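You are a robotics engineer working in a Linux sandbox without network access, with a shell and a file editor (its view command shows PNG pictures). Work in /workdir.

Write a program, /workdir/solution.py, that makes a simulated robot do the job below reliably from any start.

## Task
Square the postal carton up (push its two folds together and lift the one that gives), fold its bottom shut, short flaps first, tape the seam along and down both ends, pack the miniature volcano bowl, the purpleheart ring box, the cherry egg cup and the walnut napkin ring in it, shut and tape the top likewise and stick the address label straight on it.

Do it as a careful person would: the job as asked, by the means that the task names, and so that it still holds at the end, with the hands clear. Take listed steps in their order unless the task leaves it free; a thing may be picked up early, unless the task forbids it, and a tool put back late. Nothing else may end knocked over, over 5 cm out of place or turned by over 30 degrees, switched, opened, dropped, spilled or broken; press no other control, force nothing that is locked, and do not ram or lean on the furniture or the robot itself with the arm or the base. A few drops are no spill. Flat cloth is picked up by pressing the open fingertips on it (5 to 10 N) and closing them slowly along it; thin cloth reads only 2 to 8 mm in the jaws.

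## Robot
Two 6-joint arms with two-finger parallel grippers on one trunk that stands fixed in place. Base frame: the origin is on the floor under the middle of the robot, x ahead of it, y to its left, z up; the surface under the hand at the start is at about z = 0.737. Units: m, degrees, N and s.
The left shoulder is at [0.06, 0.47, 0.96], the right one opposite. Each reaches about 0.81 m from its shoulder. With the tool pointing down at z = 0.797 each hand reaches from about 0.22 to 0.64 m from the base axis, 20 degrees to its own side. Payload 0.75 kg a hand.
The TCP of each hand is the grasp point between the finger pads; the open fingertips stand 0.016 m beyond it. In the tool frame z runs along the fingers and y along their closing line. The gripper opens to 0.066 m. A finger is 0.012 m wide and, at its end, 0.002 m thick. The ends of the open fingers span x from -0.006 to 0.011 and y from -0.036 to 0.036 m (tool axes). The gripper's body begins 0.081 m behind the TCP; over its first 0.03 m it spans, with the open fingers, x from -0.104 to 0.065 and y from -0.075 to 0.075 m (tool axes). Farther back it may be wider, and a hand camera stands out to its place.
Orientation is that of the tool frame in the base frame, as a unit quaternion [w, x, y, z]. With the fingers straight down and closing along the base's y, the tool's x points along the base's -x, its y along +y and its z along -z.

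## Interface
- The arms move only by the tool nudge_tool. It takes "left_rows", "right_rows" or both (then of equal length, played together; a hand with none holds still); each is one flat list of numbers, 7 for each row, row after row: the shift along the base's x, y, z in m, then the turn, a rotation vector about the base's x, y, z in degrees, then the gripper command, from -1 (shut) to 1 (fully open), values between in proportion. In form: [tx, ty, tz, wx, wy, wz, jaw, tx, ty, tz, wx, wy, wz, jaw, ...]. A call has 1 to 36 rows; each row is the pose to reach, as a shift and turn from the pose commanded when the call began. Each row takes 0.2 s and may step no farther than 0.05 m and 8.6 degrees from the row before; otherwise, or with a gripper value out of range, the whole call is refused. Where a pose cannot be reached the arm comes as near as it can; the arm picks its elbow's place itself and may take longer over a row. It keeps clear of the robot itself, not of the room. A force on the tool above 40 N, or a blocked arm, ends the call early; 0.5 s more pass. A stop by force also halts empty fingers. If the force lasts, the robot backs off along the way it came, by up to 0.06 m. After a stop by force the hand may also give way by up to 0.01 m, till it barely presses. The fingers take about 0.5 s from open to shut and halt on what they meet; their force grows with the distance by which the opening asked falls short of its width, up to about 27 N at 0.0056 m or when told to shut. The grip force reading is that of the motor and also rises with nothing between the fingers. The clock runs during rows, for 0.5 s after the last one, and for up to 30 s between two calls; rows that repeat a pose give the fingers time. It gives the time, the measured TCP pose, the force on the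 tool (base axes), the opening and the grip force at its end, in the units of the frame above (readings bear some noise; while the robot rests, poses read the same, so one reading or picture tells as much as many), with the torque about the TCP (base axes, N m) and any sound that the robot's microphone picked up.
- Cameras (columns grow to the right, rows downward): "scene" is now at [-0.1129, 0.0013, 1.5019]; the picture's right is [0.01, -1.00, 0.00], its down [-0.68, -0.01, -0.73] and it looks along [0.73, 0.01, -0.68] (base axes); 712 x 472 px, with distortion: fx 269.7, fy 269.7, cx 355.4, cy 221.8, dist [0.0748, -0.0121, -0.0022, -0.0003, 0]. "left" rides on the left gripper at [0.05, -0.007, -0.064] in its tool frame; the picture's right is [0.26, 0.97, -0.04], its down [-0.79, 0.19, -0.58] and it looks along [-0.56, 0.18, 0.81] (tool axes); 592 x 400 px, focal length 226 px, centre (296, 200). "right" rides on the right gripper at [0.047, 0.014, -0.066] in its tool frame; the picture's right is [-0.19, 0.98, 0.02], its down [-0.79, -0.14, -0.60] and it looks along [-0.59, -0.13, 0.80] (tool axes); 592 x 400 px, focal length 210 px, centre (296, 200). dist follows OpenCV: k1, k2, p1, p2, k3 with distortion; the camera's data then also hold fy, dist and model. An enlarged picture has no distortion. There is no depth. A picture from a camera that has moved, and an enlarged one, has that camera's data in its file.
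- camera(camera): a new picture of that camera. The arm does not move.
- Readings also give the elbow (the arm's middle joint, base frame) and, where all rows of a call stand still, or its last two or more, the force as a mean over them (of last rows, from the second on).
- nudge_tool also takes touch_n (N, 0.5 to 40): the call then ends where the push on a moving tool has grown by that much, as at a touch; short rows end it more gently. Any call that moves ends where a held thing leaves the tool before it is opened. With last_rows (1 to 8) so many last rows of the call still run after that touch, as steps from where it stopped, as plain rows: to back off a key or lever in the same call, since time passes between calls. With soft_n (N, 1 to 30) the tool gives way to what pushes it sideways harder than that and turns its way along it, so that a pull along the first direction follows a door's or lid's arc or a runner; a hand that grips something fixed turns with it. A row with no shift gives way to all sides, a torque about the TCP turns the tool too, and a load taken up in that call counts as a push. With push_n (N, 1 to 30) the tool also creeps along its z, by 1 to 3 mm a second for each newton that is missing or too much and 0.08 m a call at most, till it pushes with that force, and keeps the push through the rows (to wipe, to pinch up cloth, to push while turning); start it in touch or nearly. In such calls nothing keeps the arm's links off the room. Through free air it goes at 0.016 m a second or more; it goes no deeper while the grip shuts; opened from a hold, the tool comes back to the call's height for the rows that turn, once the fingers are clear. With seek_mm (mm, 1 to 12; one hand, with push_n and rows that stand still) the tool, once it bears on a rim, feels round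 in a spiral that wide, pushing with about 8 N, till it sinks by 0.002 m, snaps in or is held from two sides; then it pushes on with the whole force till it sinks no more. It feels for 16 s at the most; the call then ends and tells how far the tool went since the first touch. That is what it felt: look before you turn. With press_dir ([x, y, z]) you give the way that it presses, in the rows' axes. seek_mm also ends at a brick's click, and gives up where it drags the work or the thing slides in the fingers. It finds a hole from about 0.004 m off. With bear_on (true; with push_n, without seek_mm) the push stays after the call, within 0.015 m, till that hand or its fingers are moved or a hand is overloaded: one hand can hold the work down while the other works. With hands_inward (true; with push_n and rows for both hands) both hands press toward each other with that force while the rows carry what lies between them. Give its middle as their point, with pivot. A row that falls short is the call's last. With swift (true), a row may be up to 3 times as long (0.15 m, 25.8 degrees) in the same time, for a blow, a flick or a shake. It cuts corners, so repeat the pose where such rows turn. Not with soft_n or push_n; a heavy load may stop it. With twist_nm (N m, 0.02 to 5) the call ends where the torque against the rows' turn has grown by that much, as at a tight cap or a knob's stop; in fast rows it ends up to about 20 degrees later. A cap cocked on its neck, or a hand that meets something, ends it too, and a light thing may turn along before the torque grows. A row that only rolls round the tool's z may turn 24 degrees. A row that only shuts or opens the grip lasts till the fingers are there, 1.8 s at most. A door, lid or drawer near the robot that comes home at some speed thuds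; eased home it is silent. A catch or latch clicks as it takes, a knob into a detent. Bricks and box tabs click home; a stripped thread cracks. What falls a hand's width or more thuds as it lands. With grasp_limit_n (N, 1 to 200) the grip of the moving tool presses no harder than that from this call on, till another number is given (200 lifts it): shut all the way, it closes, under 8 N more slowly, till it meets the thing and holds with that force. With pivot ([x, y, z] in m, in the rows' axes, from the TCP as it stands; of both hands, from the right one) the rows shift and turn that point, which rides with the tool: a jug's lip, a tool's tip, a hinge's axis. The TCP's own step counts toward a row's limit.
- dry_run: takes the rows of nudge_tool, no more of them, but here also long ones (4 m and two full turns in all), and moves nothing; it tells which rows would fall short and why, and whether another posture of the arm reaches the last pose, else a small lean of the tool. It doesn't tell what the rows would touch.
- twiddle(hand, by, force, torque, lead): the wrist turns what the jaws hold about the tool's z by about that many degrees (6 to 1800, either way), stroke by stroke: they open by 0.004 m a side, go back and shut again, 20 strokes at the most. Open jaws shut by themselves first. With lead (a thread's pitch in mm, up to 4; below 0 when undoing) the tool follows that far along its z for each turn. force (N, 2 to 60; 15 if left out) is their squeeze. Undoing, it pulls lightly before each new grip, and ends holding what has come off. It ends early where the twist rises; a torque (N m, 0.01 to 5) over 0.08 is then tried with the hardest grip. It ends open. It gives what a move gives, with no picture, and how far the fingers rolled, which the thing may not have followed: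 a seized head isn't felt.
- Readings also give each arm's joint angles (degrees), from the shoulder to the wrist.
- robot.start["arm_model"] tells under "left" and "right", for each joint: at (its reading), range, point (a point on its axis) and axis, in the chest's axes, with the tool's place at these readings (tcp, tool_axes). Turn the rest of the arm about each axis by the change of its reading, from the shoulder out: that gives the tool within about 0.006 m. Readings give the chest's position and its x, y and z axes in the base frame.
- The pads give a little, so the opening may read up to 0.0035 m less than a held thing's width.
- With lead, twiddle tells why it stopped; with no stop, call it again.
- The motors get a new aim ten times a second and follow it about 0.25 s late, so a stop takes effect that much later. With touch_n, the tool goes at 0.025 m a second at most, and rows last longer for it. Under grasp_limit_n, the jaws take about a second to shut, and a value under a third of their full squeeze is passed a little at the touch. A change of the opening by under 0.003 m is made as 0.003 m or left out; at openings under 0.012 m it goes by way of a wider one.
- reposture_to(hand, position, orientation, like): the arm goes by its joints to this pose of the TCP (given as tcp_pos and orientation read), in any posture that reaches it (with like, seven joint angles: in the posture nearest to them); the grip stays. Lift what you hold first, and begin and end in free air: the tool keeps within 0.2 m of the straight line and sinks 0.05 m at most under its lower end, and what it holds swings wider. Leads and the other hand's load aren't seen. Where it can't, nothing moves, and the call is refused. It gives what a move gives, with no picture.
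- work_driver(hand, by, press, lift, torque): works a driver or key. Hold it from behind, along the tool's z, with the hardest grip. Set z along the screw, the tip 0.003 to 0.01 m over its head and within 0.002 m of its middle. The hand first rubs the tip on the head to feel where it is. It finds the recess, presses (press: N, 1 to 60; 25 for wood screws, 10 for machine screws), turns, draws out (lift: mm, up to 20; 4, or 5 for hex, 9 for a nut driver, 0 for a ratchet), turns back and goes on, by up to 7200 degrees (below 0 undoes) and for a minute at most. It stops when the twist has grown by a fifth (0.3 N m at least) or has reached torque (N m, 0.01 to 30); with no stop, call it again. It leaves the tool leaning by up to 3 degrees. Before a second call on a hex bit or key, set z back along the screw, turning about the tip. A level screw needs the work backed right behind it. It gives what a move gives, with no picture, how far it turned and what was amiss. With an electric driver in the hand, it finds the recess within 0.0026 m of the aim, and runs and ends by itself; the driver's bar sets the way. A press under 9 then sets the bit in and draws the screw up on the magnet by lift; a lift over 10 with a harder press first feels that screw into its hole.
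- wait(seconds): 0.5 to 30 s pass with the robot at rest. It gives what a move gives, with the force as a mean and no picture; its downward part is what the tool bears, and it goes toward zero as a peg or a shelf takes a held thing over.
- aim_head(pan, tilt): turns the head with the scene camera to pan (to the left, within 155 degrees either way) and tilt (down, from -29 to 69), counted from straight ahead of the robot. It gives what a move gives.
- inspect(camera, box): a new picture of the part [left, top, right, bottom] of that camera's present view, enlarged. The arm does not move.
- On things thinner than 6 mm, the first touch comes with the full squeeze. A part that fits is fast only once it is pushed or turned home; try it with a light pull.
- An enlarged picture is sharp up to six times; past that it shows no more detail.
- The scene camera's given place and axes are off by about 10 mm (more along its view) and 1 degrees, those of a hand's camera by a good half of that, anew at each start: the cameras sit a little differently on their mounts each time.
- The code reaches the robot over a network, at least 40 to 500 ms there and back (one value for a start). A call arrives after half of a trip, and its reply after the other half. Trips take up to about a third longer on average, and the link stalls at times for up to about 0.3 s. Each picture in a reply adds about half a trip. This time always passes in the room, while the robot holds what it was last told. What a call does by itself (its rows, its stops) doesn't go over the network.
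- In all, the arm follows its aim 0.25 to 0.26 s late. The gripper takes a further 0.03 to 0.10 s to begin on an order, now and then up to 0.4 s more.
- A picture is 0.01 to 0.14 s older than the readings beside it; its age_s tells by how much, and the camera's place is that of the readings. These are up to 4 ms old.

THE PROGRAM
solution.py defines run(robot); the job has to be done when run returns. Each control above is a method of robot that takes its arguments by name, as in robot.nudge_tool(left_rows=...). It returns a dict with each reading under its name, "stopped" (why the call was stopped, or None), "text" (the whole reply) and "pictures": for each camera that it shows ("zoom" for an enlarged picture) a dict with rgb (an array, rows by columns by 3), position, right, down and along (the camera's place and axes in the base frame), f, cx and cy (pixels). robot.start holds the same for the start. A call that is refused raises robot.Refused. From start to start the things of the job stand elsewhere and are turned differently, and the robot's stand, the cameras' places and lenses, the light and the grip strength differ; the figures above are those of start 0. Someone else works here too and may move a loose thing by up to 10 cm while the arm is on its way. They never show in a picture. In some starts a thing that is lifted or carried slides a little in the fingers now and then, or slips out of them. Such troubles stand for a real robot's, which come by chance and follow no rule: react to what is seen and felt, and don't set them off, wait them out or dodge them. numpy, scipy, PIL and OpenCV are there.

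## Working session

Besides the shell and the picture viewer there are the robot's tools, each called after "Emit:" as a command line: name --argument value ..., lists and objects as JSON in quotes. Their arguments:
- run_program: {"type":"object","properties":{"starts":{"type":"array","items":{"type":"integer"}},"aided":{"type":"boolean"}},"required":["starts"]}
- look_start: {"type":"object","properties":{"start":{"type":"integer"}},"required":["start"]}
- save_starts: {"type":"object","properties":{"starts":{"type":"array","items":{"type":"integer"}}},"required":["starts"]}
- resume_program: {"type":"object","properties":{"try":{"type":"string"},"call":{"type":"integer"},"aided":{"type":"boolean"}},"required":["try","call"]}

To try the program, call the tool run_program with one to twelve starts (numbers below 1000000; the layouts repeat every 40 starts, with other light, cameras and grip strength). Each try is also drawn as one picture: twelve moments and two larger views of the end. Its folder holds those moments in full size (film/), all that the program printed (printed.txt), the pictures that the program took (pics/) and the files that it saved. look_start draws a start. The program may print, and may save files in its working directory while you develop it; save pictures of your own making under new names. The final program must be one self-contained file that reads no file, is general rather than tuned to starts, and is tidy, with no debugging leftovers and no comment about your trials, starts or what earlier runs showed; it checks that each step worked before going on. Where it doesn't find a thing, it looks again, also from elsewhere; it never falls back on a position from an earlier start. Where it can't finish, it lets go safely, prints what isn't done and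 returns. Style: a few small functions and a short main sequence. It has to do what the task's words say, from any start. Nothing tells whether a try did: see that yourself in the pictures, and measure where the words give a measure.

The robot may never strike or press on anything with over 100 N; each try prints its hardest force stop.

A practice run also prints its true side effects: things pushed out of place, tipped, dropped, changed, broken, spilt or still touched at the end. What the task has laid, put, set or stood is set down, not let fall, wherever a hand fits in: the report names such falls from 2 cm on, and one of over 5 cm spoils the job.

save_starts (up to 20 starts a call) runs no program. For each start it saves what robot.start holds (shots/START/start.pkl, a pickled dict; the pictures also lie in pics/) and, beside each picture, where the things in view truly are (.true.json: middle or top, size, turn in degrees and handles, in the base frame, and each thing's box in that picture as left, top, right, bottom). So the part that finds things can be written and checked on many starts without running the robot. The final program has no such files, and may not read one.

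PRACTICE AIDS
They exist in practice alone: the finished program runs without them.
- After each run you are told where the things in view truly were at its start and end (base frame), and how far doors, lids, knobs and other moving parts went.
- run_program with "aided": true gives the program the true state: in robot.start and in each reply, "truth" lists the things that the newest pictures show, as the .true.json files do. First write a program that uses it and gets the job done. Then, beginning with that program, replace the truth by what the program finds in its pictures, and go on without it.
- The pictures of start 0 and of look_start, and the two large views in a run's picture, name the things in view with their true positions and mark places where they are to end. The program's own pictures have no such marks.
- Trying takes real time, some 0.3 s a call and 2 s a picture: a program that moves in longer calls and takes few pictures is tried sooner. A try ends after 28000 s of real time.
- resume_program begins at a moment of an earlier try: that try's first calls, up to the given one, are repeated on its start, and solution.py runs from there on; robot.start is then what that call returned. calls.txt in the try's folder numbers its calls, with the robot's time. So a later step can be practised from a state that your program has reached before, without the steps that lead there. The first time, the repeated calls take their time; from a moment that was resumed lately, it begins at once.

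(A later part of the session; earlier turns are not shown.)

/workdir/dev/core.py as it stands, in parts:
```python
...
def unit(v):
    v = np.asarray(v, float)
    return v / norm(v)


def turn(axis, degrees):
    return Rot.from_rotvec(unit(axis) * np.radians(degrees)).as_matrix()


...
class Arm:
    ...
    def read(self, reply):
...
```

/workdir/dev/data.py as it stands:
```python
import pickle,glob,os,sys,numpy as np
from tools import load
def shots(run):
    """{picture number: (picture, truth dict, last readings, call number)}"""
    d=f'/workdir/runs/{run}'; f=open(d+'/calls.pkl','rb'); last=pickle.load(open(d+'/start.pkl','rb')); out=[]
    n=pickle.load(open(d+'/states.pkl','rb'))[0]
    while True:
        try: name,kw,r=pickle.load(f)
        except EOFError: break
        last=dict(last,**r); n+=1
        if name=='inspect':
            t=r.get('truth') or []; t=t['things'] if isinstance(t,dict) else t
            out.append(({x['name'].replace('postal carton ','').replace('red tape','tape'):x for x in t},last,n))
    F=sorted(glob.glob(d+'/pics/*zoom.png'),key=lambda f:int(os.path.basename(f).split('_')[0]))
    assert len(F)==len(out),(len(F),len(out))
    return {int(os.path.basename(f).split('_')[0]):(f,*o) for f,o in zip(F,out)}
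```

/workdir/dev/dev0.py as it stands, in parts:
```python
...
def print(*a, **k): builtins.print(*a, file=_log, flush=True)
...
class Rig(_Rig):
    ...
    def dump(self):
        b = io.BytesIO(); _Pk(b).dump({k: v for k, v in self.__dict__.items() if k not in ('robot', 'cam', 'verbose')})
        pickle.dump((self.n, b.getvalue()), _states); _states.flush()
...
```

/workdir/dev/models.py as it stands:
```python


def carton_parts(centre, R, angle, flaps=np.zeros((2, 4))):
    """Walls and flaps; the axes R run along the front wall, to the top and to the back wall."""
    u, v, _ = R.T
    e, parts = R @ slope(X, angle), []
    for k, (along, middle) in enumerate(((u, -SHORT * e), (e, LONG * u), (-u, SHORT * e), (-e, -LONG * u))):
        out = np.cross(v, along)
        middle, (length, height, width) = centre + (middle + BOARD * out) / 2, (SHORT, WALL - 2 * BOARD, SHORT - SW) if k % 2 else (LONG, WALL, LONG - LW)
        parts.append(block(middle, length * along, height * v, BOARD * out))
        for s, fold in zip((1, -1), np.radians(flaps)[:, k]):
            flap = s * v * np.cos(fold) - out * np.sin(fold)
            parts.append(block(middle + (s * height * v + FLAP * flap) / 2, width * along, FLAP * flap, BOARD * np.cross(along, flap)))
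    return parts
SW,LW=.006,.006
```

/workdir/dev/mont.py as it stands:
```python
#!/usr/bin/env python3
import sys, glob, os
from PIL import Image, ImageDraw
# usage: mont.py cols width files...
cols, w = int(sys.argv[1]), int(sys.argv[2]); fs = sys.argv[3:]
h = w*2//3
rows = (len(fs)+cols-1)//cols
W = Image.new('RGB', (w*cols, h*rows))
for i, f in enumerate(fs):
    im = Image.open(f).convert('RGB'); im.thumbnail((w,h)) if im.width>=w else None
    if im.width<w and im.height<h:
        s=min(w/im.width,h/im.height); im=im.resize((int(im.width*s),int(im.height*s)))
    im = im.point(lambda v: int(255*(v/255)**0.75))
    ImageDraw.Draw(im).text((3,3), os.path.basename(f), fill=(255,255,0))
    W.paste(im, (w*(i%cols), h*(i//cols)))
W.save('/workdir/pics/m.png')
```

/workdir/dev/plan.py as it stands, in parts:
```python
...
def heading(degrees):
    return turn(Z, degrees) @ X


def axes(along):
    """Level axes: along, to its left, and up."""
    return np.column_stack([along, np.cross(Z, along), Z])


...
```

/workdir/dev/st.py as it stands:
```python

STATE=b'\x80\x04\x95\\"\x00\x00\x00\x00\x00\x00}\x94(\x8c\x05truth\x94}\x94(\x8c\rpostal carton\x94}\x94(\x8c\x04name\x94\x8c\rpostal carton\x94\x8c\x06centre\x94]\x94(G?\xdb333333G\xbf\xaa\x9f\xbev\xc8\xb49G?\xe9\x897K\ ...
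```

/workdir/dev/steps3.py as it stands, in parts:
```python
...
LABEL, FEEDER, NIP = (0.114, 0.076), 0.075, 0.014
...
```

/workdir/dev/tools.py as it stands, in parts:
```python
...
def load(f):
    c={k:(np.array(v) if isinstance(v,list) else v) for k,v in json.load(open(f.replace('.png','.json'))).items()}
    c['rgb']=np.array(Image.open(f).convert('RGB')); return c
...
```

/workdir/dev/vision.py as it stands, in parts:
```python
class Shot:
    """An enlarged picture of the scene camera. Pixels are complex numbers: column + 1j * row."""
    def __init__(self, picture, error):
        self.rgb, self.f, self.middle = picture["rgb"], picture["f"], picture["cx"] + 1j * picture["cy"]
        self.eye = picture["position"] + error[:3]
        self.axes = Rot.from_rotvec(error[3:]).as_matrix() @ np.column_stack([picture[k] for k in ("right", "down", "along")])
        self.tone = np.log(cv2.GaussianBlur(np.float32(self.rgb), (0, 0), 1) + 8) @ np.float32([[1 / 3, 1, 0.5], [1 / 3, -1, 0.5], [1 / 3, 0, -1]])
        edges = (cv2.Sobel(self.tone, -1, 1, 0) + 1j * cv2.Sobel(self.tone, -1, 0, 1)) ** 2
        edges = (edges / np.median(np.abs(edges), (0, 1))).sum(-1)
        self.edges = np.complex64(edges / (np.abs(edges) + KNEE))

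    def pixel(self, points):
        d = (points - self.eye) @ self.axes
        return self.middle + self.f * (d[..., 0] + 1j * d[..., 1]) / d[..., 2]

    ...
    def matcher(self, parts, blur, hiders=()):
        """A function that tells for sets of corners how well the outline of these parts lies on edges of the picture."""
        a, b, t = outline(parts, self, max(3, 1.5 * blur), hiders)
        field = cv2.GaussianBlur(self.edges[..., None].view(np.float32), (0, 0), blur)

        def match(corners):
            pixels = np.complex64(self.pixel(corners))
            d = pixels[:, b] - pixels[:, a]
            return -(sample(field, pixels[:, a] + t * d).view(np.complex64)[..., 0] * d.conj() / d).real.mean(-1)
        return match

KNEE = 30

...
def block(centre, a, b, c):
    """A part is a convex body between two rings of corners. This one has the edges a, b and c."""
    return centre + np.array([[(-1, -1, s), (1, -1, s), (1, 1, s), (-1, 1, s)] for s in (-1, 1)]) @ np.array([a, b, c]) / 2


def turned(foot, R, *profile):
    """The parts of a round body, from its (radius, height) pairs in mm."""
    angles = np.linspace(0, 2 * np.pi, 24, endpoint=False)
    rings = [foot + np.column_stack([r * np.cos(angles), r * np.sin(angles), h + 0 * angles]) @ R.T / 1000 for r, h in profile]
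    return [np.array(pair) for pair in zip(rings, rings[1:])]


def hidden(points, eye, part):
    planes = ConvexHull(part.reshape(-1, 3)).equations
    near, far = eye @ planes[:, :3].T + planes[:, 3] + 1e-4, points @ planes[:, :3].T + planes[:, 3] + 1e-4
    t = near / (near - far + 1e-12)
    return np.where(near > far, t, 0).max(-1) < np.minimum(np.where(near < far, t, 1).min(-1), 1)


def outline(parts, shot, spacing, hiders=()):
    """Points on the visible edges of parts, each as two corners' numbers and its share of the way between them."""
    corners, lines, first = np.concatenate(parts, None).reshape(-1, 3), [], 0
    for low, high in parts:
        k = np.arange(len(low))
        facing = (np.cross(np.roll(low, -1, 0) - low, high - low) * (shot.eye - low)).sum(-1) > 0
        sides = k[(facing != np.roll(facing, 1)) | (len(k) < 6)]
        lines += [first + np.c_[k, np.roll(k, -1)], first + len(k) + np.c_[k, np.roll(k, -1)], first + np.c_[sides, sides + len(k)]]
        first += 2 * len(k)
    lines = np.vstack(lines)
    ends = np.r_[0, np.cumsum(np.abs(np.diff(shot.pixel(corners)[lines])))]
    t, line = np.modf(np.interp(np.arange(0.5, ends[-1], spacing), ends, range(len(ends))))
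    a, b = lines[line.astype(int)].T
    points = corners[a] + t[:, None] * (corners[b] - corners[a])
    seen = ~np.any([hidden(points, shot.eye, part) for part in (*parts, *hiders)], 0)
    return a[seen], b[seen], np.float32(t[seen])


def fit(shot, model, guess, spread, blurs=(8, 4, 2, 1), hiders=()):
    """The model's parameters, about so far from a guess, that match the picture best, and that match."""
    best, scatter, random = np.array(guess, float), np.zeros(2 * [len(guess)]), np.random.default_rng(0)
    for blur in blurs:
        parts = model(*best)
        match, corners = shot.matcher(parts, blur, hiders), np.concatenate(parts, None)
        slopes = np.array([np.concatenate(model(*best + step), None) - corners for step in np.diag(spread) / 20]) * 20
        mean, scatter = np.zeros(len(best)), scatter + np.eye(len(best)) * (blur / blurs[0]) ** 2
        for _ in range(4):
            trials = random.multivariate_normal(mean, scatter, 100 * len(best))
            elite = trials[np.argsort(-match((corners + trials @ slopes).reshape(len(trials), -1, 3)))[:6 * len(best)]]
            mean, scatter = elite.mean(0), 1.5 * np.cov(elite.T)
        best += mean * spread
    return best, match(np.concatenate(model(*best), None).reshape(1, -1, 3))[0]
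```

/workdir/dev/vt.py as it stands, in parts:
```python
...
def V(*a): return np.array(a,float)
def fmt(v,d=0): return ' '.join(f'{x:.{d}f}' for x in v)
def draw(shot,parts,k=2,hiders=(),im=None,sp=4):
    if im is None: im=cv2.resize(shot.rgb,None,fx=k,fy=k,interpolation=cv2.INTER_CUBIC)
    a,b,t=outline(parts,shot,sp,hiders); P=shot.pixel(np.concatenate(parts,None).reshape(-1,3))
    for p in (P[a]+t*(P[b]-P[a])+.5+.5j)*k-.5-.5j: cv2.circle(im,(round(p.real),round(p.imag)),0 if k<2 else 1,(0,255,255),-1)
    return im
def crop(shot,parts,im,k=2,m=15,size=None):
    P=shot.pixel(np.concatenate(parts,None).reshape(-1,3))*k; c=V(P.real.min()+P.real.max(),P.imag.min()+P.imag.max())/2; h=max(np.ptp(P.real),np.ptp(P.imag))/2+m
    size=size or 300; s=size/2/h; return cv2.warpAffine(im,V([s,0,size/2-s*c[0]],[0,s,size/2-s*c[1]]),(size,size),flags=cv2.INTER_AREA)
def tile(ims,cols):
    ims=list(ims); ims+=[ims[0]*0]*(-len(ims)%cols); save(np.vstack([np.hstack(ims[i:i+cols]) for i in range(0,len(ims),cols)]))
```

View /workdir/pics/m.png

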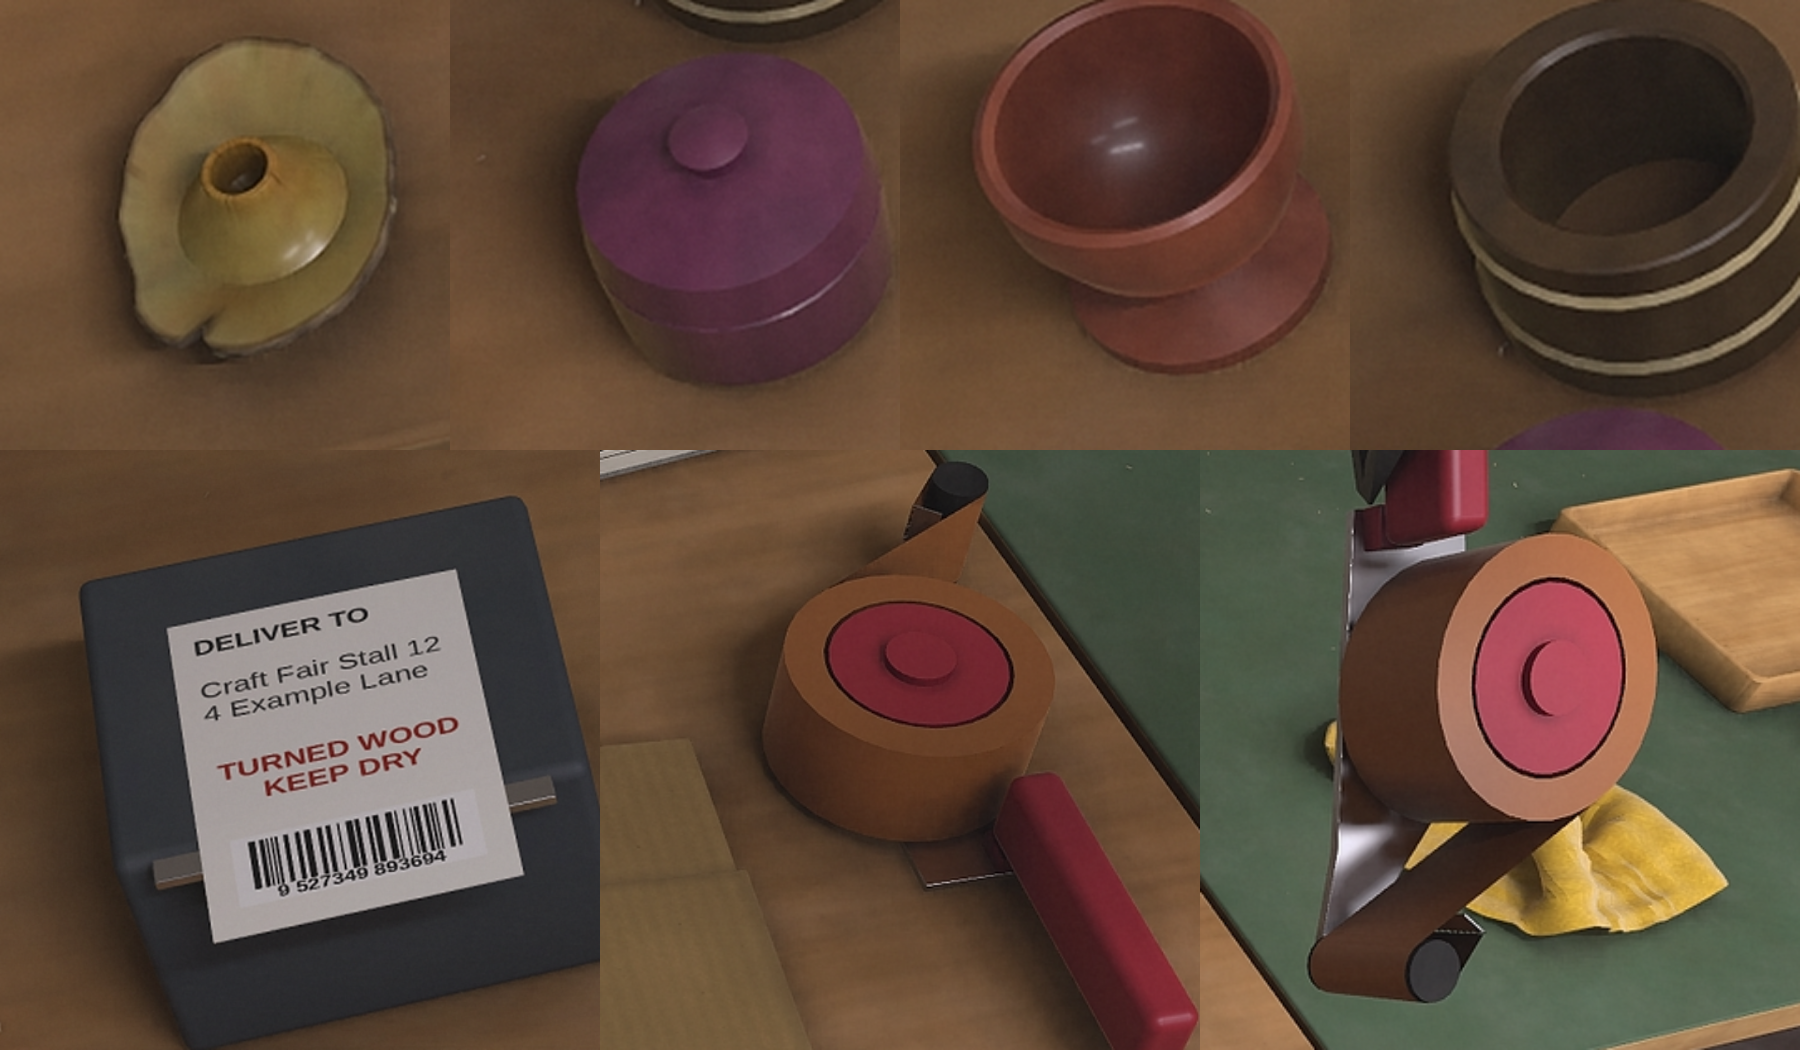

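```bash
cd /workdir/dev; python3 - <<'E'
s=open('vision.py').read()
a=s.index('def turned'); b=s.index('def hidden')
s=s[:a]+'''def turned(foot, R, *profiles):
    """Round parts, each from the radii and heights of its two rims in mm."""
    ring = np.array([heading(a) for a in range(0, 360, 15)])
    return [foot + np.array([r0 * ring + h0 * Z, r1 * ring + h1 * Z]) @ R.T / 1000 for r0, h0, r1, h1 in profiles]


'''+s[b:]
open('vision.py','w').write(s)
E
cat >> models.py <<'E'


SHAPES = {"ring box": [(23, 0, 23, 28), (6.3, 37, 6.3, 38)],
          "napkin ring": [(23, 0, 24, 9), (24, 23, 23, 32), (17, 31, 17, 32.2)],
          "egg cup": [(19, 0, 19, 2), (19.5, 23, 22.5, 39), (20, 38, 20, 39.5)],
          "volcano bowl": [(12, 0, 21, 10), (13, 11, 5, 21)]}


def item_parts(name, foot, size, yaw=0):
    first, *others = SHAPES[name]
    return (turned(foot, size * turn(Z, yaw) * (1.3 if "bowl" in name else 1, 1, 1), first) + turned(foot, size * np.eye(3), *others))


def feeder_parts(centre, yaw):
    u, v, _ = axes(heading(yaw)).T
    return [block(centre, LABEL[0] * u, LABEL[1] * v, 0.0002 * Z), block(centre + 0.025 * u - 0.038 * Z, 0.116 * u, 0.118 * v, 0.074 * Z)]


GP=np.array([38,9,53,5,52,36,14,58,141,-50,12,55,-89,-17,29,126,21,30,143,-62,58,-40.])
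def gun_parts(p, R, G=None):
    rx,ry,rr,h0,h1,hub,knob,top,ax,ay,ar,ah,bx,by,bz,bl,bw,bh,sx,sy,tx,ty=GP if G is None else G
    at=lambda *v: p+R@v/1000
    return [*turned(at(rx,ry,0), R, (rr, h0, rr, h1), (hub, h1-1, hub, h1+.2), (knob, h1, knob, top)), *turned(at(ax,ay,0), R, (ar, h0, ar, ah)),
            block(at(bx,by,bz), *(R * (bl, bw, bh)).T / 1000), block(at((sx+tx)/2,(sy+ty)/2,(h0+h1)/2), R@(sx-tx,sy-ty,0)/1000, R[:,1]*2e-4, R[:,2]*(h1-h0)/1000)]
E
cat > t2.py <<'E'
from vt import *
N={'volcano bowl':'miniature volcano bowl','ring box':'purpleheart ring box','egg cup':'cherry egg cup','napkin ring':'walnut napkin ring'}
E={}; ims=[]
for s in (0,9,14,17,23,25,26,28):
    S=list(shots(f'078_start{s}').values()); tr=pickle.load(open(f'../runs/078_start{s}/truth.pkl','rb')); t=tr['postal carton']; T=np.mean([tr[k]['foot_top_z'][0] for k in(*N.values(),'postal carton')])
    e=np.zeros(6)
    for it in range(2):
        obs=[]; Sh=lambda k:Shot(load(S[k][0]),e); k=1 if it==0 else .3; B=(8,4,2,1) if it==0 else (4,2,1)
        sh=Sh(21); c=(V(*t['centre'])+V(*tr['back wall']['centre']))/2; c[2]=T+.0066
        p,q=fit(sh,lambda x,y,z,yaw: carton_parts(V(x,y,z),axes(heading(yaw)),2),[*c,t['yaw']],V(.015,.015,.01,3)*k,B); obs.append((p[:3],c,.4)); d=p[:3]-c; Q=[q]
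        for i,n in enumerate(N):
            sh=Sh(22+i); c=V(*tr[N[n]]['centre'][:2],T); m=lambda x,y,size,yaw:item_parts(n,V(x,y,T+d[2]),size,yaw)
            p,q=fit(sh,m,[*(c+d)[:2],1,tr[N[n]]['yaw']],[.005*k,.005*k,.04,5 if 'bowl' in n else .01],B); obs.append((V(*p[:2],T+d[2]),c,0)); Q.append(q)
            if it and s in(14,23): ims.append(crop(sh,m(*p),draw(sh,m(*p))))
        sh=Sh(26); l=tr['address label']; c=V(*l['centre'][:2],T+.075); m=lambda x,y,z,yaw:feeder_parts(V(x,y,z),yaw)
        p,q=fit(sh,lambda *a:m(*a)[:1],[*c+d,l['yaw']+90],V(.005,.005,.005,2)*k,B); obs.append((p[:3],c,.15)); Q.append(q)
        if it and s in(14,23): ims.append(crop(sh,m(*p),draw(sh,m(*p))))
        if len(S)>27:
            sh=Sh(27); l=tr['tape gun']; c=V(*l['centre'][:2],T); m=lambda x,y,z,yaw:gun_parts(V(x,y,z),axes(heading(yaw)))
            p,q=fit(sh,m,[*c+d,l['yaw']],V(.005,.005,.003,2)*k,B); obs.append((p[:3],c,0)); Q.append(q)
            if it and s in(14,23): ims.append(crop(sh,m(*p),draw(sh,m(*p))))
        eye=sh.eye; R0=Rot.from_rotvec(e[3:])
        def res(x):
            out=[]
            for p,c,w in obs:
                r=(Rot.from_rotvec(x[3:])*R0.inv()).apply(p-eye); d=eye-e[:3]+x[:3]+r-c; u=unit(r); out.append((d-(1-w)*u*(u@d))*1000)
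            return np.r_[np.ravel(out),x[:3]/.012,x[3:]/.015]
        r=least_squares(res,e); e=r.x
    E[s]=e,T; print(s,fmt(e[:3]*1000),fmt(np.degrees(e[3:]),1),'|',' | '.join(fmt(a) for a in r.fun[:-6].reshape(-1,3)),'Q',fmt(Q,2))
pickle.dump(E,open('cams.pkl','wb')); tile(ims,6)
E
python3 t2.py
```

```text
0 7 4 -2 -0.7 0.4 0.6 | -1 0 0 | 1 -0 0 | 0 -0 0 | 1 -1 0 | -1 0 -1 | -1 0 0 | 0 0 -0 Q 0.39 0.42 0.57 0.72 0.60 0.91 0.55
9 -4 -1 5 0.4 -0.5 0.1 | -1 0 1 | 1 -0 1 | 1 -1 0 | 0 0 0 | -2 -0 -1 | -1 0 -0 | 1 0 0 Q 0.47 0.60 0.75 0.84 0.72 0.93 0.64
14 -10 -1 -16 -0.1 -0.6 -0.6 | -3 2 4 | 0 -1 -0 | 1 0 1 | -0 0 -0 | -0 -2 -1 | -0 -1 0 | 0 2 -1 Q 0.46 0.52 0.77 0.82 0.72 0.81 0.63
17 13 -6 -18 -0.1 0.1 -1.2 | -1 1 1 | -0 0 -0 | 0 -1 -0 | 0 -1 0 | 0 0 0 | -1 -1 0 | 0 1 -0 Q 0.55 0.52 0.78 0.83 0.82 0.92 0.73
23 8 3 -24 0.1 -0.6 0.4 | -2 2 2 | 0 -0 -0 | 2 0 1 | 0 -1 -0 | -1 -0 -1 | -1 -1 0 | 0 1 -0 Q 0.46 0.51 0.77 0.77 0.69 0.86 0.65
25 13 4 -24 -0.1 -0.4 -0.6 | -1 -0 1 | 0 -1 -0 | 0 1 0 | 1 0 0 | -0 -0 -0 | -1 -0 0 | -0 0 -0 Q 0.52 0.52 0.77 0.73 0.76 0.94 0.67
26 5 4 -8 0.3 0.5 0.7 | -0 2 1 | 0 0 0 | 2 -0 1 | -1 -0 -0 | -1 -1 -1 | -1 -1 0 | 0 0 -0 Q 0.59 0.64 0.77 0.85 0.77 0.89 0.65
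28 1 -1 -11 0.0 0.2 0.3 | -1 -0 0 | 1 0 1 | 0 1 1 | 1 0 1 | -1 -1 -1 | -2 0 0 | -0 -0 -0 Q 0.48 0.58 0.79 0.71 0.77 0.95 0.73
```

View /workdir/pics/m.png

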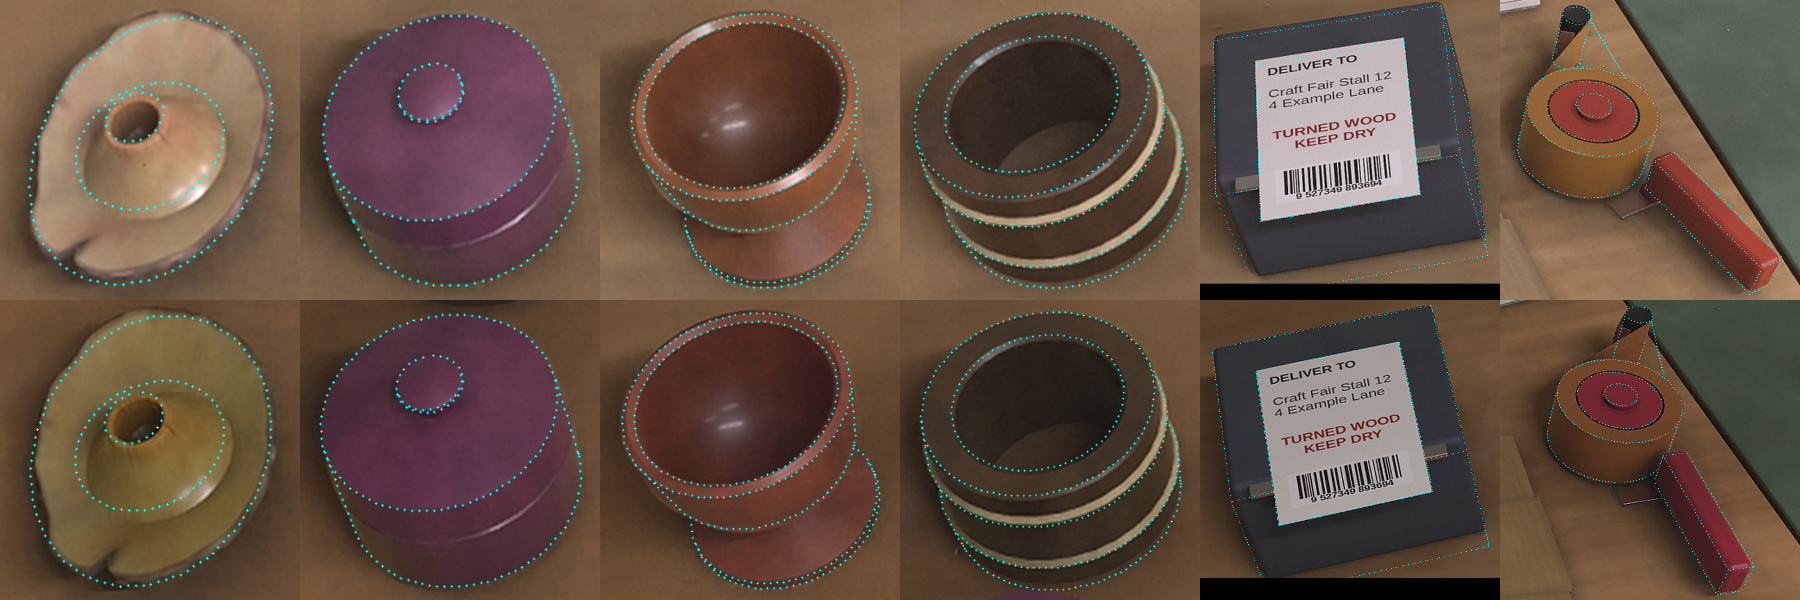

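```bash
cd /workdir/dev; sed -i 's/143,-62,58,-40\.\]/130,-55,85,33.]/' models.py; cat >> vt.py <<'E'
N={'volcano bowl':'miniature volcano bowl','ring box':'purpleheart ring box','egg cup':'cherry egg cup','napkin ring':'walnut napkin ring'}
try: CAMS=pickle.load(open('/workdir/dev/cams.pkl','rb'))
except Exception: pass
def st78(s): return list(shots(f'078_start{s}').values()),pickle.load(open(f'/workdir/runs/078_start{s}/truth.pkl','rb')),*CAMS[s]
E
cat > t3.py <<'E'
from vt import *
import vt,collections
O=collections.defaultdict(list)
for s in CAMS:
    S,tr,e,T=st78(s); Sh=lambda k:Shot(load(S[k][0]),e)
    for i,n in enumerate(N):
        sh=Sh(22+i); t=tr[N[n]]; c=V(*t['centre'][:2],T); P0=np.array(SHAPES[n],float); size=t['size'][1]/{'volcano bowl':.042,'ring box':.046,'egg cup':.045,'napkin ring':.048}[n]
        def m(*a):
            SHAPES[n]=np.reshape(a[:-2],P0.shape); r=item_parts(n,c+V(*a[-2:],0)@turn(Z,-t['yaw'])/1000,size,t['yaw']); SHAPES[n]=P0; return r
        try: O[n].append(fit(sh,m,[*P0.ravel(),0,0],np.full(P0.size+2,.6),(3,2,1,.7))[0])
        except Exception: pass
    sh=Sh(26); l=tr['address label']; p,q=fit(sh,lambda x,y,yaw:feeder_parts(V(x,y,T+.075),yaw)[:1],[*l['centre'][:2],l['yaw']+90],[.002,.002,1],(3,1)); u,v,_=axes(heading(p[2])).T; c=V(*p[:2],T+.075)
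    O['feeder'].append(1000*fit(sh,lambda a,b,w,h:[block(c+a*u-.038*Z,b*u,w*v,h*Z)],[.028,.11,.118,.074],[.002]*4,(4,2,1))[0])
    sh=Sh(27); l=tr['tape gun']; p,q=fit(sh,lambda x,y,yaw:gun_parts(V(x,y,T),axes(heading(yaw))),[*l['centre'][:2],l['yaw']],[.002,.002,1],(3,1))
    O['gunoff'].append(V(*(V(*p[:2],0)-l['centre'])@axes(heading(p[2]))*1000,p[2]-l['yaw']))
    O['gun'].append(fit(sh,lambda *G:gun_parts(V(*p[:2],T),axes(heading(p[2])),G),GP,np.full(len(GP),.8),(2,1,1,.7))[0])
for n,v in O.items(): print(n,fmt(np.median(v,0),1),'\n   sd',fmt(np.std(v,0),1))
E
time python3 t3.py
```

```text
volcano bowl 13.0 1.3 20.8 13.0 12.9 9.4 4.4 20.8 0.0 -0.9 
   sd 2.7 5.0 0.5 2.7 1.6 2.3 0.2 1.7 1.0 1.4
ring box 21.8 1.6 22.0 28.1 5.8 36.5 5.8 36.3 -0.1 0.2 
   sd 0.3 1.5 0.2 1.0 0.4 1.1 0.2 1.4 0.8 0.8
egg cup 19.1 -1.7 19.7 -0.4 19.5 21.2 23.1 40.8 19.8 37.9 20.8 40.8 0.0 -0.0 
   sd 0.3 1.1 0.2 1.3 1.5 3.6 0.7 1.8 3.8 1.5 0.9 2.6 1.0 0.8
napkin ring 23.3 0.9 24.8 8.5 23.8 24.2 24.0 31.0 17.0 30.1 16.9 30.8 0.3 -0.4 
   sd 0.5 2.4 0.2 0.9 0.4 1.3 0.3 1.6 2.8 1.3 0.3 1.3 0.8 1.1
feeder 30.9 107.8 118.9 71.2 
   sd 1.5 1.1 0.6 0.7
gunoff 0.7 0.4 -769.5 0.0 
   sd 0.5 0.6 4.4 0.7
gun 35.5 10.7 54.1 7.7 55.1 37.2 13.8 59.2 140.5 -49.2 12.0 57.7 -88.4 -15.3 31.2 127.8 20.2 26.4 131.2 -57.8 88.7 26.2 
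   sd 2.2 1.7 0.3 2.5 2.2 0.2 0.1 2.2 2.7 2.1 0.3 2.0 4.8 5.2 7.3 1.2 1.0 1.4 2.4 1.9 6.6 14.8
real	0m16.128s
user	0m28.980s
sys	0m1.637s
```

```bash
cd /workdir/dev; python3 - <<'E'
s=open('vision.py').read()
s=s.replace('''        field = cv2.GaussianBlur(self.edges[..., None].view(np.float32), (0, 0), blur)
''','''        field = cv2.GaussianBlur(self.edges[..., None].view(np.float32), (0, 0), blur)
''')
s+='''

def search(shot, model, area, others, spread, blur, tile=0.16):
    """Fits of a model, the best first, from anywhere in an area and from several values of its other parameters."""
    (x0, x1), (y0, y1) = area
    steps = np.arange(-tile / 2, tile / 2, 1.5 * blur / shot.f)
    shifts, found = np.array([(x, y, 0) for x in steps for y in steps]), []
    for x, y, other in product(np.arange(x0, x1, tile) + tile / 2, np.arange(y0, y1, tile) + tile / 2, others):
        parts = model(x, y, *other)
        matches = shot.matcher(parts, blur)(corners(parts) + shifts[:, None])
        found.append((matches.max(), *shifts[matches.argmax(), :2] + (x, y), *other))
    return sorted((fit(shot, model, guess[1:], spread, (blur, (blur + 1) / 2, 1)) for guess in sorted(found)[-5:]), key=lambda f: -f[1])
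'''
s=s.replace('def hidden(','''def corners(parts):
    return np.concatenate(parts, None).reshape(-1, 3)


def hidden(''')
s=s.replace('corners, lines, first = np.concatenate(parts, None).reshape(-1, 3), [], 0','points, lines, first = corners(parts), [], 0').replace('shot.pixel(corners)[lines]','shot.pixel(points)[lines]').replace('points = corners[a] + t[:, None] * (corners[b] - corners[a])','points = points[a] + t[:, None] * (points[b] - points[a])')
s=s.replace('match, corners = shot.matcher(parts, blur, hiders), np.concatenate(parts, None)','match, points = shot.matcher(parts, blur, hiders), corners(parts)').replace('np.concatenate(model(*best + step), None) - corners for','corners(model(*best + step)) - points for').replace('(corners + trials @ slopes).reshape(len(trials), -1, 3)','points + np.tensordot(trials, slopes, 1)').replace('match(np.concatenate(model(*best), None).reshape(1, -1, 3))','match(corners(model(*best))[None])').replace('def match(corners):','def match(points):').replace('self.pixel(corners))','self.pixel(points))')
open('vision.py','w').write(s)
s=open('models.py').read()
a=s.index('SHAPES'); b=s.index('def item_parts')
s=s[:a]+'''SHAPES = {"ring box": [(22.5, 0, 22.5, 28.5), (6, 37, 6, 37.5)],
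          "napkin ring": [(23, 0, 24.5, 8.5), (24, 24, 23.5, 31), (17, 30, 17, 31.2)],
          "egg cup": [(19, 0, 19, 1.5), (19.5, 22, 23, 40.5), (20.5, 39, 20.5, 40.7)],
          "volcano bowl": [(12, 0, 21, 12), (13, 12.2, 4.5, 21)]}


'''+s[b:]
s=s.replace('0.025 * u - 0.038 * Z, 0.116 * u, 0.118 * v, 0.074 * Z','0.031 * u - 0.038 * Z, 0.108 * u, 0.119 * v, 0.072 * Z').replace('38,9,53,5,52,36,14,58,141,-50,12,55,-89,-17,29,126,21,30,130,-55,85,33.','38,9,54,5,53,37,14,58,141.5,-50,12,55,-88,-17,29,128,20,27,131,-57,85,33.')
open('models.py','w').write(s)
E
cat > t4.py <<'E'
from vt import *
import sys
for s in CAMS:
    S,tr,e,T=st78(s); Sh=lambda k:Shot(load(S[k][0]),e); t0=time.time(); out=[]
    def rep(n,F,c,yaw,per=360):
        p,q=F[0]; far=[b for a,b in F if norm(a[:2]-c[:2])>.012 or per and abs((a[2]-yaw+per/2)%per-per/2)>20]
        out.append(f'{n} {fmt((p[:2]-c[:2])*1000)} {(p[2]-yaw+per/2)%per-per/2 if per else 0:.0f}d q{q:.2f}/{max(far,default=0):.2f}')
    t=tr['postal carton']; rep('carton',search(Sh(1),lambda x,y,yaw: carton_parts(V(x,y,T+.0066),axes(heading(yaw)),2),((.25,.6),(-.35,0)),[(a,) for a in range(0,360,5)],[.005,.005,2],4,.4),V(*t['centre'])+.075*heading(t['yaw']),t['yaw']); t1=time.time()
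    sh=Sh(0)
    for n in N:
        t=tr[N[n]]; b='bowl' in n; rep(n[-4:],search(sh,lambda x,y,yaw,size:item_parts(n,V(x,y,T),size,yaw),((.22,.68),(-.2,.4)),[(a,1) for a in range(0,180,30 if b else 180)],[.002,.002,10 if b else .01,.04],1.5),V(*t['centre']),t['yaw'],180*b)
    t2=time.time(); t=tr['address label']; rep('label',search(sh,lambda x,y,yaw:feeder_parts(V(x,y,T+.075),yaw),((.36,.68),(-.16,.4)),[(a,) for a in range(-60,61,10)],[.004,.004,4],3,.32),V(*t['centre']),t['yaw']+90)
    t=tr['screw rack']; rep('rack',search(sh,lambda x,y,yaw:[block(V(x,y,T+.014),*(axes(heading(yaw))*(.24,.06,.028)).T)],((.3,.62),(.1,.42)),[(a,) for a in range(-60,61,5)],[.004,.004,2],3,.32),V(*t['centre']),t['yaw']+90)
    t=tr['tape gun']; rep('gun',search(Sh(2),lambda x,y,yaw:gun_parts(V(x,y,T),axes(heading(yaw))),((.3,.62),(-.62,-.3)),[(a,) for a in range(-90,91,8)],[.004,.004,3],3,.36),V(*t['centre']),t['yaw'])
    print(s,' | '.join(out),fmt([t1-t0,t2-t1,time.time()-t2]))
E
OMP_NUM_THREADS=1 OPENBLAS_NUM_THREADS=1 python3 t4.py
```

```text
0 carton -0 1 1d q0.36/0.24 | bowl 132 -49 -9d q0.58/0.58 |  box 0 -0 0d q0.57/0.49 |  cup 1 -0 0d q0.75/0.51 | ring -1 1 0d q0.57/0.53 | label -0 1 1d q0.77/0.19 | rack 1 -0 -0d q0.47/0.23 | gun 1 1 0d q0.67/0.00 5 3 4
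9 carton -1 0 -0d q0.47/0.31 | bowl 4 -188 39d q0.60/0.60 |  box 1 -1 0d q0.71/0.57 |  cup 0 0 0d q0.75/0.60 | ring -2 -0 0d q0.69/0.55 | label -1 -0 0d q0.83/0.30 | rack 0 -1 -0d q0.68/0.24 | gun 1 0 -0d q0.76/0.00 5 3 3
14 carton -2 2 -0d q0.43/0.36 | bowl 43 -102 12d q0.59/0.59 |  box 1 -0 0d q0.72/0.56 |  cup 0 0 0d q0.75/0.60 | ring -1 -2 0d q0.69/0.60 | label 2 -1 0d q0.80/0.00 | rack 2 -0 0d q0.55/0.31 | gun -0 2 -1d q0.73/0.00 5 3 4
17 carton -0 1 -0d q0.54/0.37 | bowl 30 77 -5d q0.68/0.68 |  box -0 -1 0d q0.73/0.67 |  cup 1 -0 0d q0.88/0.72 | ring 0 0 0d q0.80/0.63 | label -0 -0 0d q0.86/0.42 | rack 1 1 -0d q0.57/0.32 | gun 0 1 -0d q0.82/0.00 5 3 4
23 carton -2 0 -0d q0.45/0.31 | bowl -0 -1 -2d q0.62/0.57 |  box 2 0 0d q0.72/0.57 |  cup 0 -0 0d q0.79/0.68 | ring -2 -0 0d q0.72/0.58 | label -1 -1 -0d q0.84/0.24 | rack 1 -1 0d q0.51/0.27 | gun 1 1 -1d q0.71/0.00 5 3 4
25 carton -0 -0 0d q0.50/0.32 | bowl 74 29 53d q0.57/0.57 |  box 0 1 0d q0.71/0.70 |  cup 1 1 0d q0.78/0.62 | ring -1 -0 0d q0.81/0.59 | label -1 0 0d q0.79/0.32 | rack -0 1 -0d q0.54/0.43 | gun -0 1 0d q0.74/0.36 5 3 4
26 carton -0 3 -0d q0.58/0.42 | bowl -1 1 -5d q0.66/0.61 |  box 2 -1 0d q0.76/0.64 |  cup 0 0 0d q0.80/0.72 | ring -2 -1 0d q0.77/0.66 | label -1 -0 -0d q0.75/0.27 | rack 0 -1 0d q0.66/0.00 | gun 0 0 1d q0.77/0.00 5 3 4
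28 carton -1 -0 0d q0.45/0.30 | bowl 98 45 -13d q0.61/0.61 |  box 0 1 0d q0.71/0.60 |  cup 1 0 0d q0.80/0.65 | ring -2 -1 0d q0.76/0.59 | label -1 1 -0d q0.80/0.26 | rack 0 0 -0d q0.69/0.35 | gun -0 0 1d q0.83/0.00 5 3 4
```

```bash
cd /workdir/dev; export OMP_NUM_THREADS=1 OPENBLAS_NUM_THREADS=1; sed -i 's|edges / (np.abs(edges) + KNEE)|edges / (cv2.dilate(np.abs(edges), np.ones((DIL, DIL))) + KNEE)|; s/^KNEE = 30/import os; KNEE,DIL=int(os.environ.get("KNEE",30)),int(os.environ.get("DIL",3))/' vision.py; sed -i 's/^for s in CAMS:/for s in (0,14,25,26):/' t4.py; (KNEE=15 DIL=3 python3 t4.py > /tmp/a.txt &  KNEE=15 DIL=5 python3 t4.py > /tmp/b.txt; wait); cat /tmp/a.txt /tmp/b.txt
```

```text
0 carton -0 1 1d q0.29/0.18 | bowl 132 -48 3d q0.40/0.40 |  box 0 0 0d q0.44/0.35 |  cup 0 -0 0d q0.52/0.39 | ring -2 1 0d q0.41/0.34 | label -1 1 1d q0.53/0.15 | rack 1 -0 -0d q0.41/0.16 | gun 1 1 0d q0.52/0.00 5 3 4
14 carton -3 2 -1d q0.31/0.27 | bowl 47 -101 -45d q0.40/0.40 |  box 1 0 0d q0.51/0.34 |  cup -0 0 0d q0.50/0.37 | ring -1 -2 0d q0.44/0.41 | label 3 -1 0d q0.52/0.00 | rack 2 -0 0d q0.42/0.23 | gun -0 2 -1d q0.51/0.00 6 3 4
25 carton 0 -0 0d q0.36/0.24 | bowl -20 -98 27d q0.38/0.38 |  box 1 1 0d q0.51/0.45 |  cup 1 1 0d q0.53/0.39 | ring -0 -0 0d q0.51/0.40 | label -1 0 0d q0.52/0.19 | rack -0 1 -0d q0.43/0.27 | gun -0 1 1d q0.51/0.25 6 3 4
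26 carton 0 2 -0d q0.42/0.31 | bowl -1 1 -7d q0.46/0.44 |  box 2 -0 0d q0.55/0.42 |  cup -0 -0 0d q0.56/0.47 | ring -2 -1 0d q0.49/0.44 | label -1 0 -0d q0.49/0.21 | rack 0 -1 0d q0.51/0.00 | gun 0 0 1d q0.56/0.00 6 3 4
0 carton -0 1 1d q0.26/0.16 | bowl 132 -48 -1d q0.35/0.35 |  box 1 0 0d q0.39/0.31 |  cup 0 -0 0d q0.47/0.33 | ring 56 133 0d q0.34/0.34 | label -1 1 0d q0.51/0.13 | rack 1 -0 -0d q0.38/0.15 | gun 1 1 0d q0.48/0.00 6 3 4
14 carton -2 2 -1d q0.27/0.24 | bowl -41 -95 26d q0.36/0.36 |  box 1 0 0d q0.47/0.28 |  cup -1 0 0d q0.43/0.30 | ring -147 -91 0d q0.37/0.37 | label 3 -0 0d q0.49/0.00 | rack 2 -0 0d q0.39/0.22 | gun -0 2 -1d q0.47/0.00 6 3 4
25 carton 0 -0 0d q0.32/0.21 | bowl -28 -99 23d q0.35/0.35 |  box 1 1 0d q0.46/0.34 |  cup 1 1 0d q0.46/0.34 | ring 1 1 0d q0.42/0.35 | label -1 0 0d q0.49/0.16 | rack -0 1 -0d q0.40/0.21 | gun -0 1 1d q0.47/0.23 6 3 4
26 carton 0 2 -1d q0.39/0.27 | bowl -1 0 -5d q0.42/0.35 |  box 2 -0 0d q0.50/0.36 |  cup -0 -0 0d q0.49/0.42 | ring -2 -1 0d q0.41/0.39 | label -1 -0 -0d q0.46/0.18 | rack 0 -1 0d q0.47/0.00 | gun 0 0 1d q0.52/0.00 6 3 4
```

```bash
cd /workdir/dev; sed -i 's/"DIL",3/"DIL",1/' vision.py; ls ../runs/064_start23/pics/*zoom.png ../runs/073_start23/pics/*zoom.png| xargs -n1 basename | cut -d_ -f1| tr '\n' ' '; python3 mont.py 6 300 ../runs/060_start23/pics/0{60,63,75}_zoom.png $(ls ../runs/064_start23/pics/*zoom.png | head -4) $(ls ../runs/073_start23/pics/*zoom.png | head -2) ../runs/074_start23/pics/{198,200,205,208,213,215,222,224,226}_zoom.png
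```

```text
065 071 078 081 089 092 097 109 095 097 101 114 117 119 122 124 126 128 131 134 136 138 141 143 145 148 150 153 155 158 160 163 165 167 171 173 175 177 179 182 191 197 
```

View /workdir/pics/m.png

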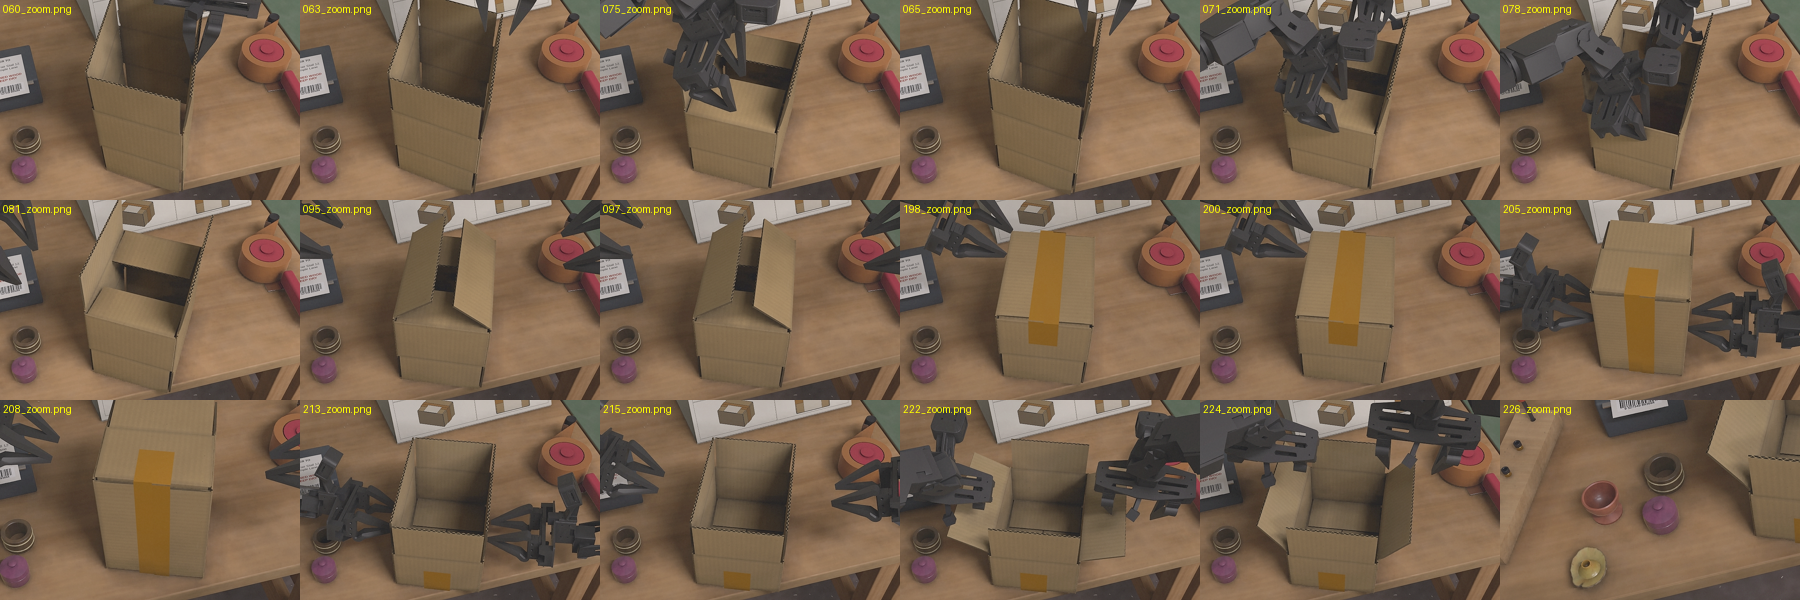

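```bash
cd /workdir/dev; cat > t5.py <<'E'
from vt import *
import sys
e,T=CAMS[23]; rng=np.random.default_rng(1); ims=[]
def model(R,low):
    def m(x,y,yaw,a,*f):
        P=carton_parts(V(x,y,0),turn(Z,yaw)@R,a,[f if f else [0]*4,[low]*4]); return P+(T-corners(P)[:,2].min())*Z
    return m
UP=turn(X,90)
C=[('060',49,np.eye(3),0,()),('064',65,UP,0,(0,0,0,0)),('064',81,UP,0,(0,90,0,90)),('073',95,UP,0,(53,90,53,90)),('073',101,UP,0,(90,90,90,90)),('074',200,UP,0,(90,)*4),('074',208,turn(Y,90)@UP,90,()),('074',215,UP,90,(0,)*4),('077',227,UP,90,(-15,0,-15,0)),('077',341,UP,90,(-15,90,-15,90)),('077',349,UP,90,(53,90,53,90)),('077',354,UP,90,(90,)*4)]
for run,k,R,low,f in C[int(sys.argv[1])::2]:
    F,tr,r,n=shots(run+'_start23')[k]; sh=Shot(load(F),e); t=tr['postal carton']
    c=(V(*t['centre'])+V(*tr['back wall']['centre']))/2; yaw=t['yaw'] if k==49 else -18 if k==208 else (t['yaw']+90)%180-90; m=model(R,low)
    sp=V(.012,.012,5,4,*[6]*len(f)); g0=V(*c[:2],yaw,90,*f); out=[]; t0=time.time()
    for i in range(6): out.append(fit(sh,m,g0+rng.normal(size=len(sp))*sp,sp))
    p,q=max(out,key=lambda o:o[1]); ims.append(crop(sh,m(*p),draw(sh,m(*p)),size=450))
    print(run,k,fmt((p[:2]-c[:2])*1000),fmt([p[2]-yaw,*p[3:]]),'Q',fmt([o[1] for o in out],2),'d',fmt([norm(o[0][:2]-p[:2])*1000 for o in out]),'a',fmt([abs(o[0][2:]-p[2:]).max() for o in out]),f'{(time.time()-t0)/6:.1f}s')
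if sys.argv[1]=='0': tile(ims,3)
E
export OMP_NUM_THREADS=1 OPENBLAS_NUM_THREADS=1; python3 t5.py 0 > /tmp/a.txt & python3 t5.py 1; wait; cat /tmp/a.txt
```

```text
060 49 -4 1 -0 91 Q 0.33 0.33 0.33 0.33 0.33 0.33 d 0 0 0 0 0 0 a 0 0 0 0 0 0 0.3sTraceback (most recent call last):
  File "/workdir/dev/t5.py", line 11, in <module>
    F,tr,r,n=shots(run+'_start23')[k]; sh=Shot(load(F),e); t=tr['postal carton']
             ~~~~~^^^^^^^^^^^^^^^^
  File "/workdir/dev/data.py", line 15, in shots
    assert len(F)==len(out),(len(F),len(out))
           ^^^^^^^^^^^^^^^^
AssertionError: (8, 7)
Traceback (most recent call last):
  File "/workdir/dev/t5.py", line 11, in <module>
    F,tr,r,n=shots(run+'_start23')[k]; sh=Shot(load(F),e); t=tr['postal carton']
             ~~~~~^^^^^^^^^^^^^^^^
  File "/workdir/dev/data.py", line 15, in shots
    assert len(F)==len(out),(len(F),len(out))
           ^^^^^^^^^^^^^^^^
AssertionError: (8, 7)
```

```bash
cd /workdir/dev; sed -i 's/    assert len(F)==len(out).*/    F=F[len(F)-len(out):]/' data.py; export OMP_NUM_THREADS=1 OPENBLAS_NUM_THREADS=1; python3 t5.py 0 > /tmp/a.txt & python3 t5.py 1; wait; cat /tmp/a.txt
```

```text
060 49 -4 1 -0 91 Q 0.33 0.33 0.33 0.33 0.33 0.33 d 0 0 0 0 0 0 a 0 0 0 0 0 0 0.3s
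064 81 -0 1 0 93 -1 98 -6 99 Q 0.48 0.46 0.48 0.48 0.48 0.48 d 0 0 0 0 0 0 a 0 0 0 0 0 0 0.5s
073 101 1 1 -0 93 86 44 88 138 Q 0.39 0.32 0.38 0.39 0.38 0.39 d 0 1 0 0 0 0 a 42 126 62 0 48 20 0.4s
074 208 -3 3 1 89 Q 0.29 0.29 0.29 0.29 0.29 0.29 d 0 0 0 1 0 0 a 0 0 0 1 0 0 0.2s
077 227 -1 2 -1 88 -10 0 -15 7 Q 0.42 0.43 0.38 0.43 0.43 0.42 d 0 0 0 0 0 0 a 18 0 19 2 0 1 0.4s
077 349 -1 1 0 88 53 91 54 88 Q 0.53 0.45 0.53 0.53 0.53 0.53 d 0 0 0 0 0 0 a 0 79 0 0 0 0 0.3sTraceback (most recent call last):
  File "/workdir/dev/t5.py", line 11, in <module>
    F,tr,r,n=shots(run+'_start23')[k]; sh=Shot(load(F),e); t=tr['postal carton']
             ~~~~~~~~~~~~~~~~~~~~~^^^
KeyError: 65
```

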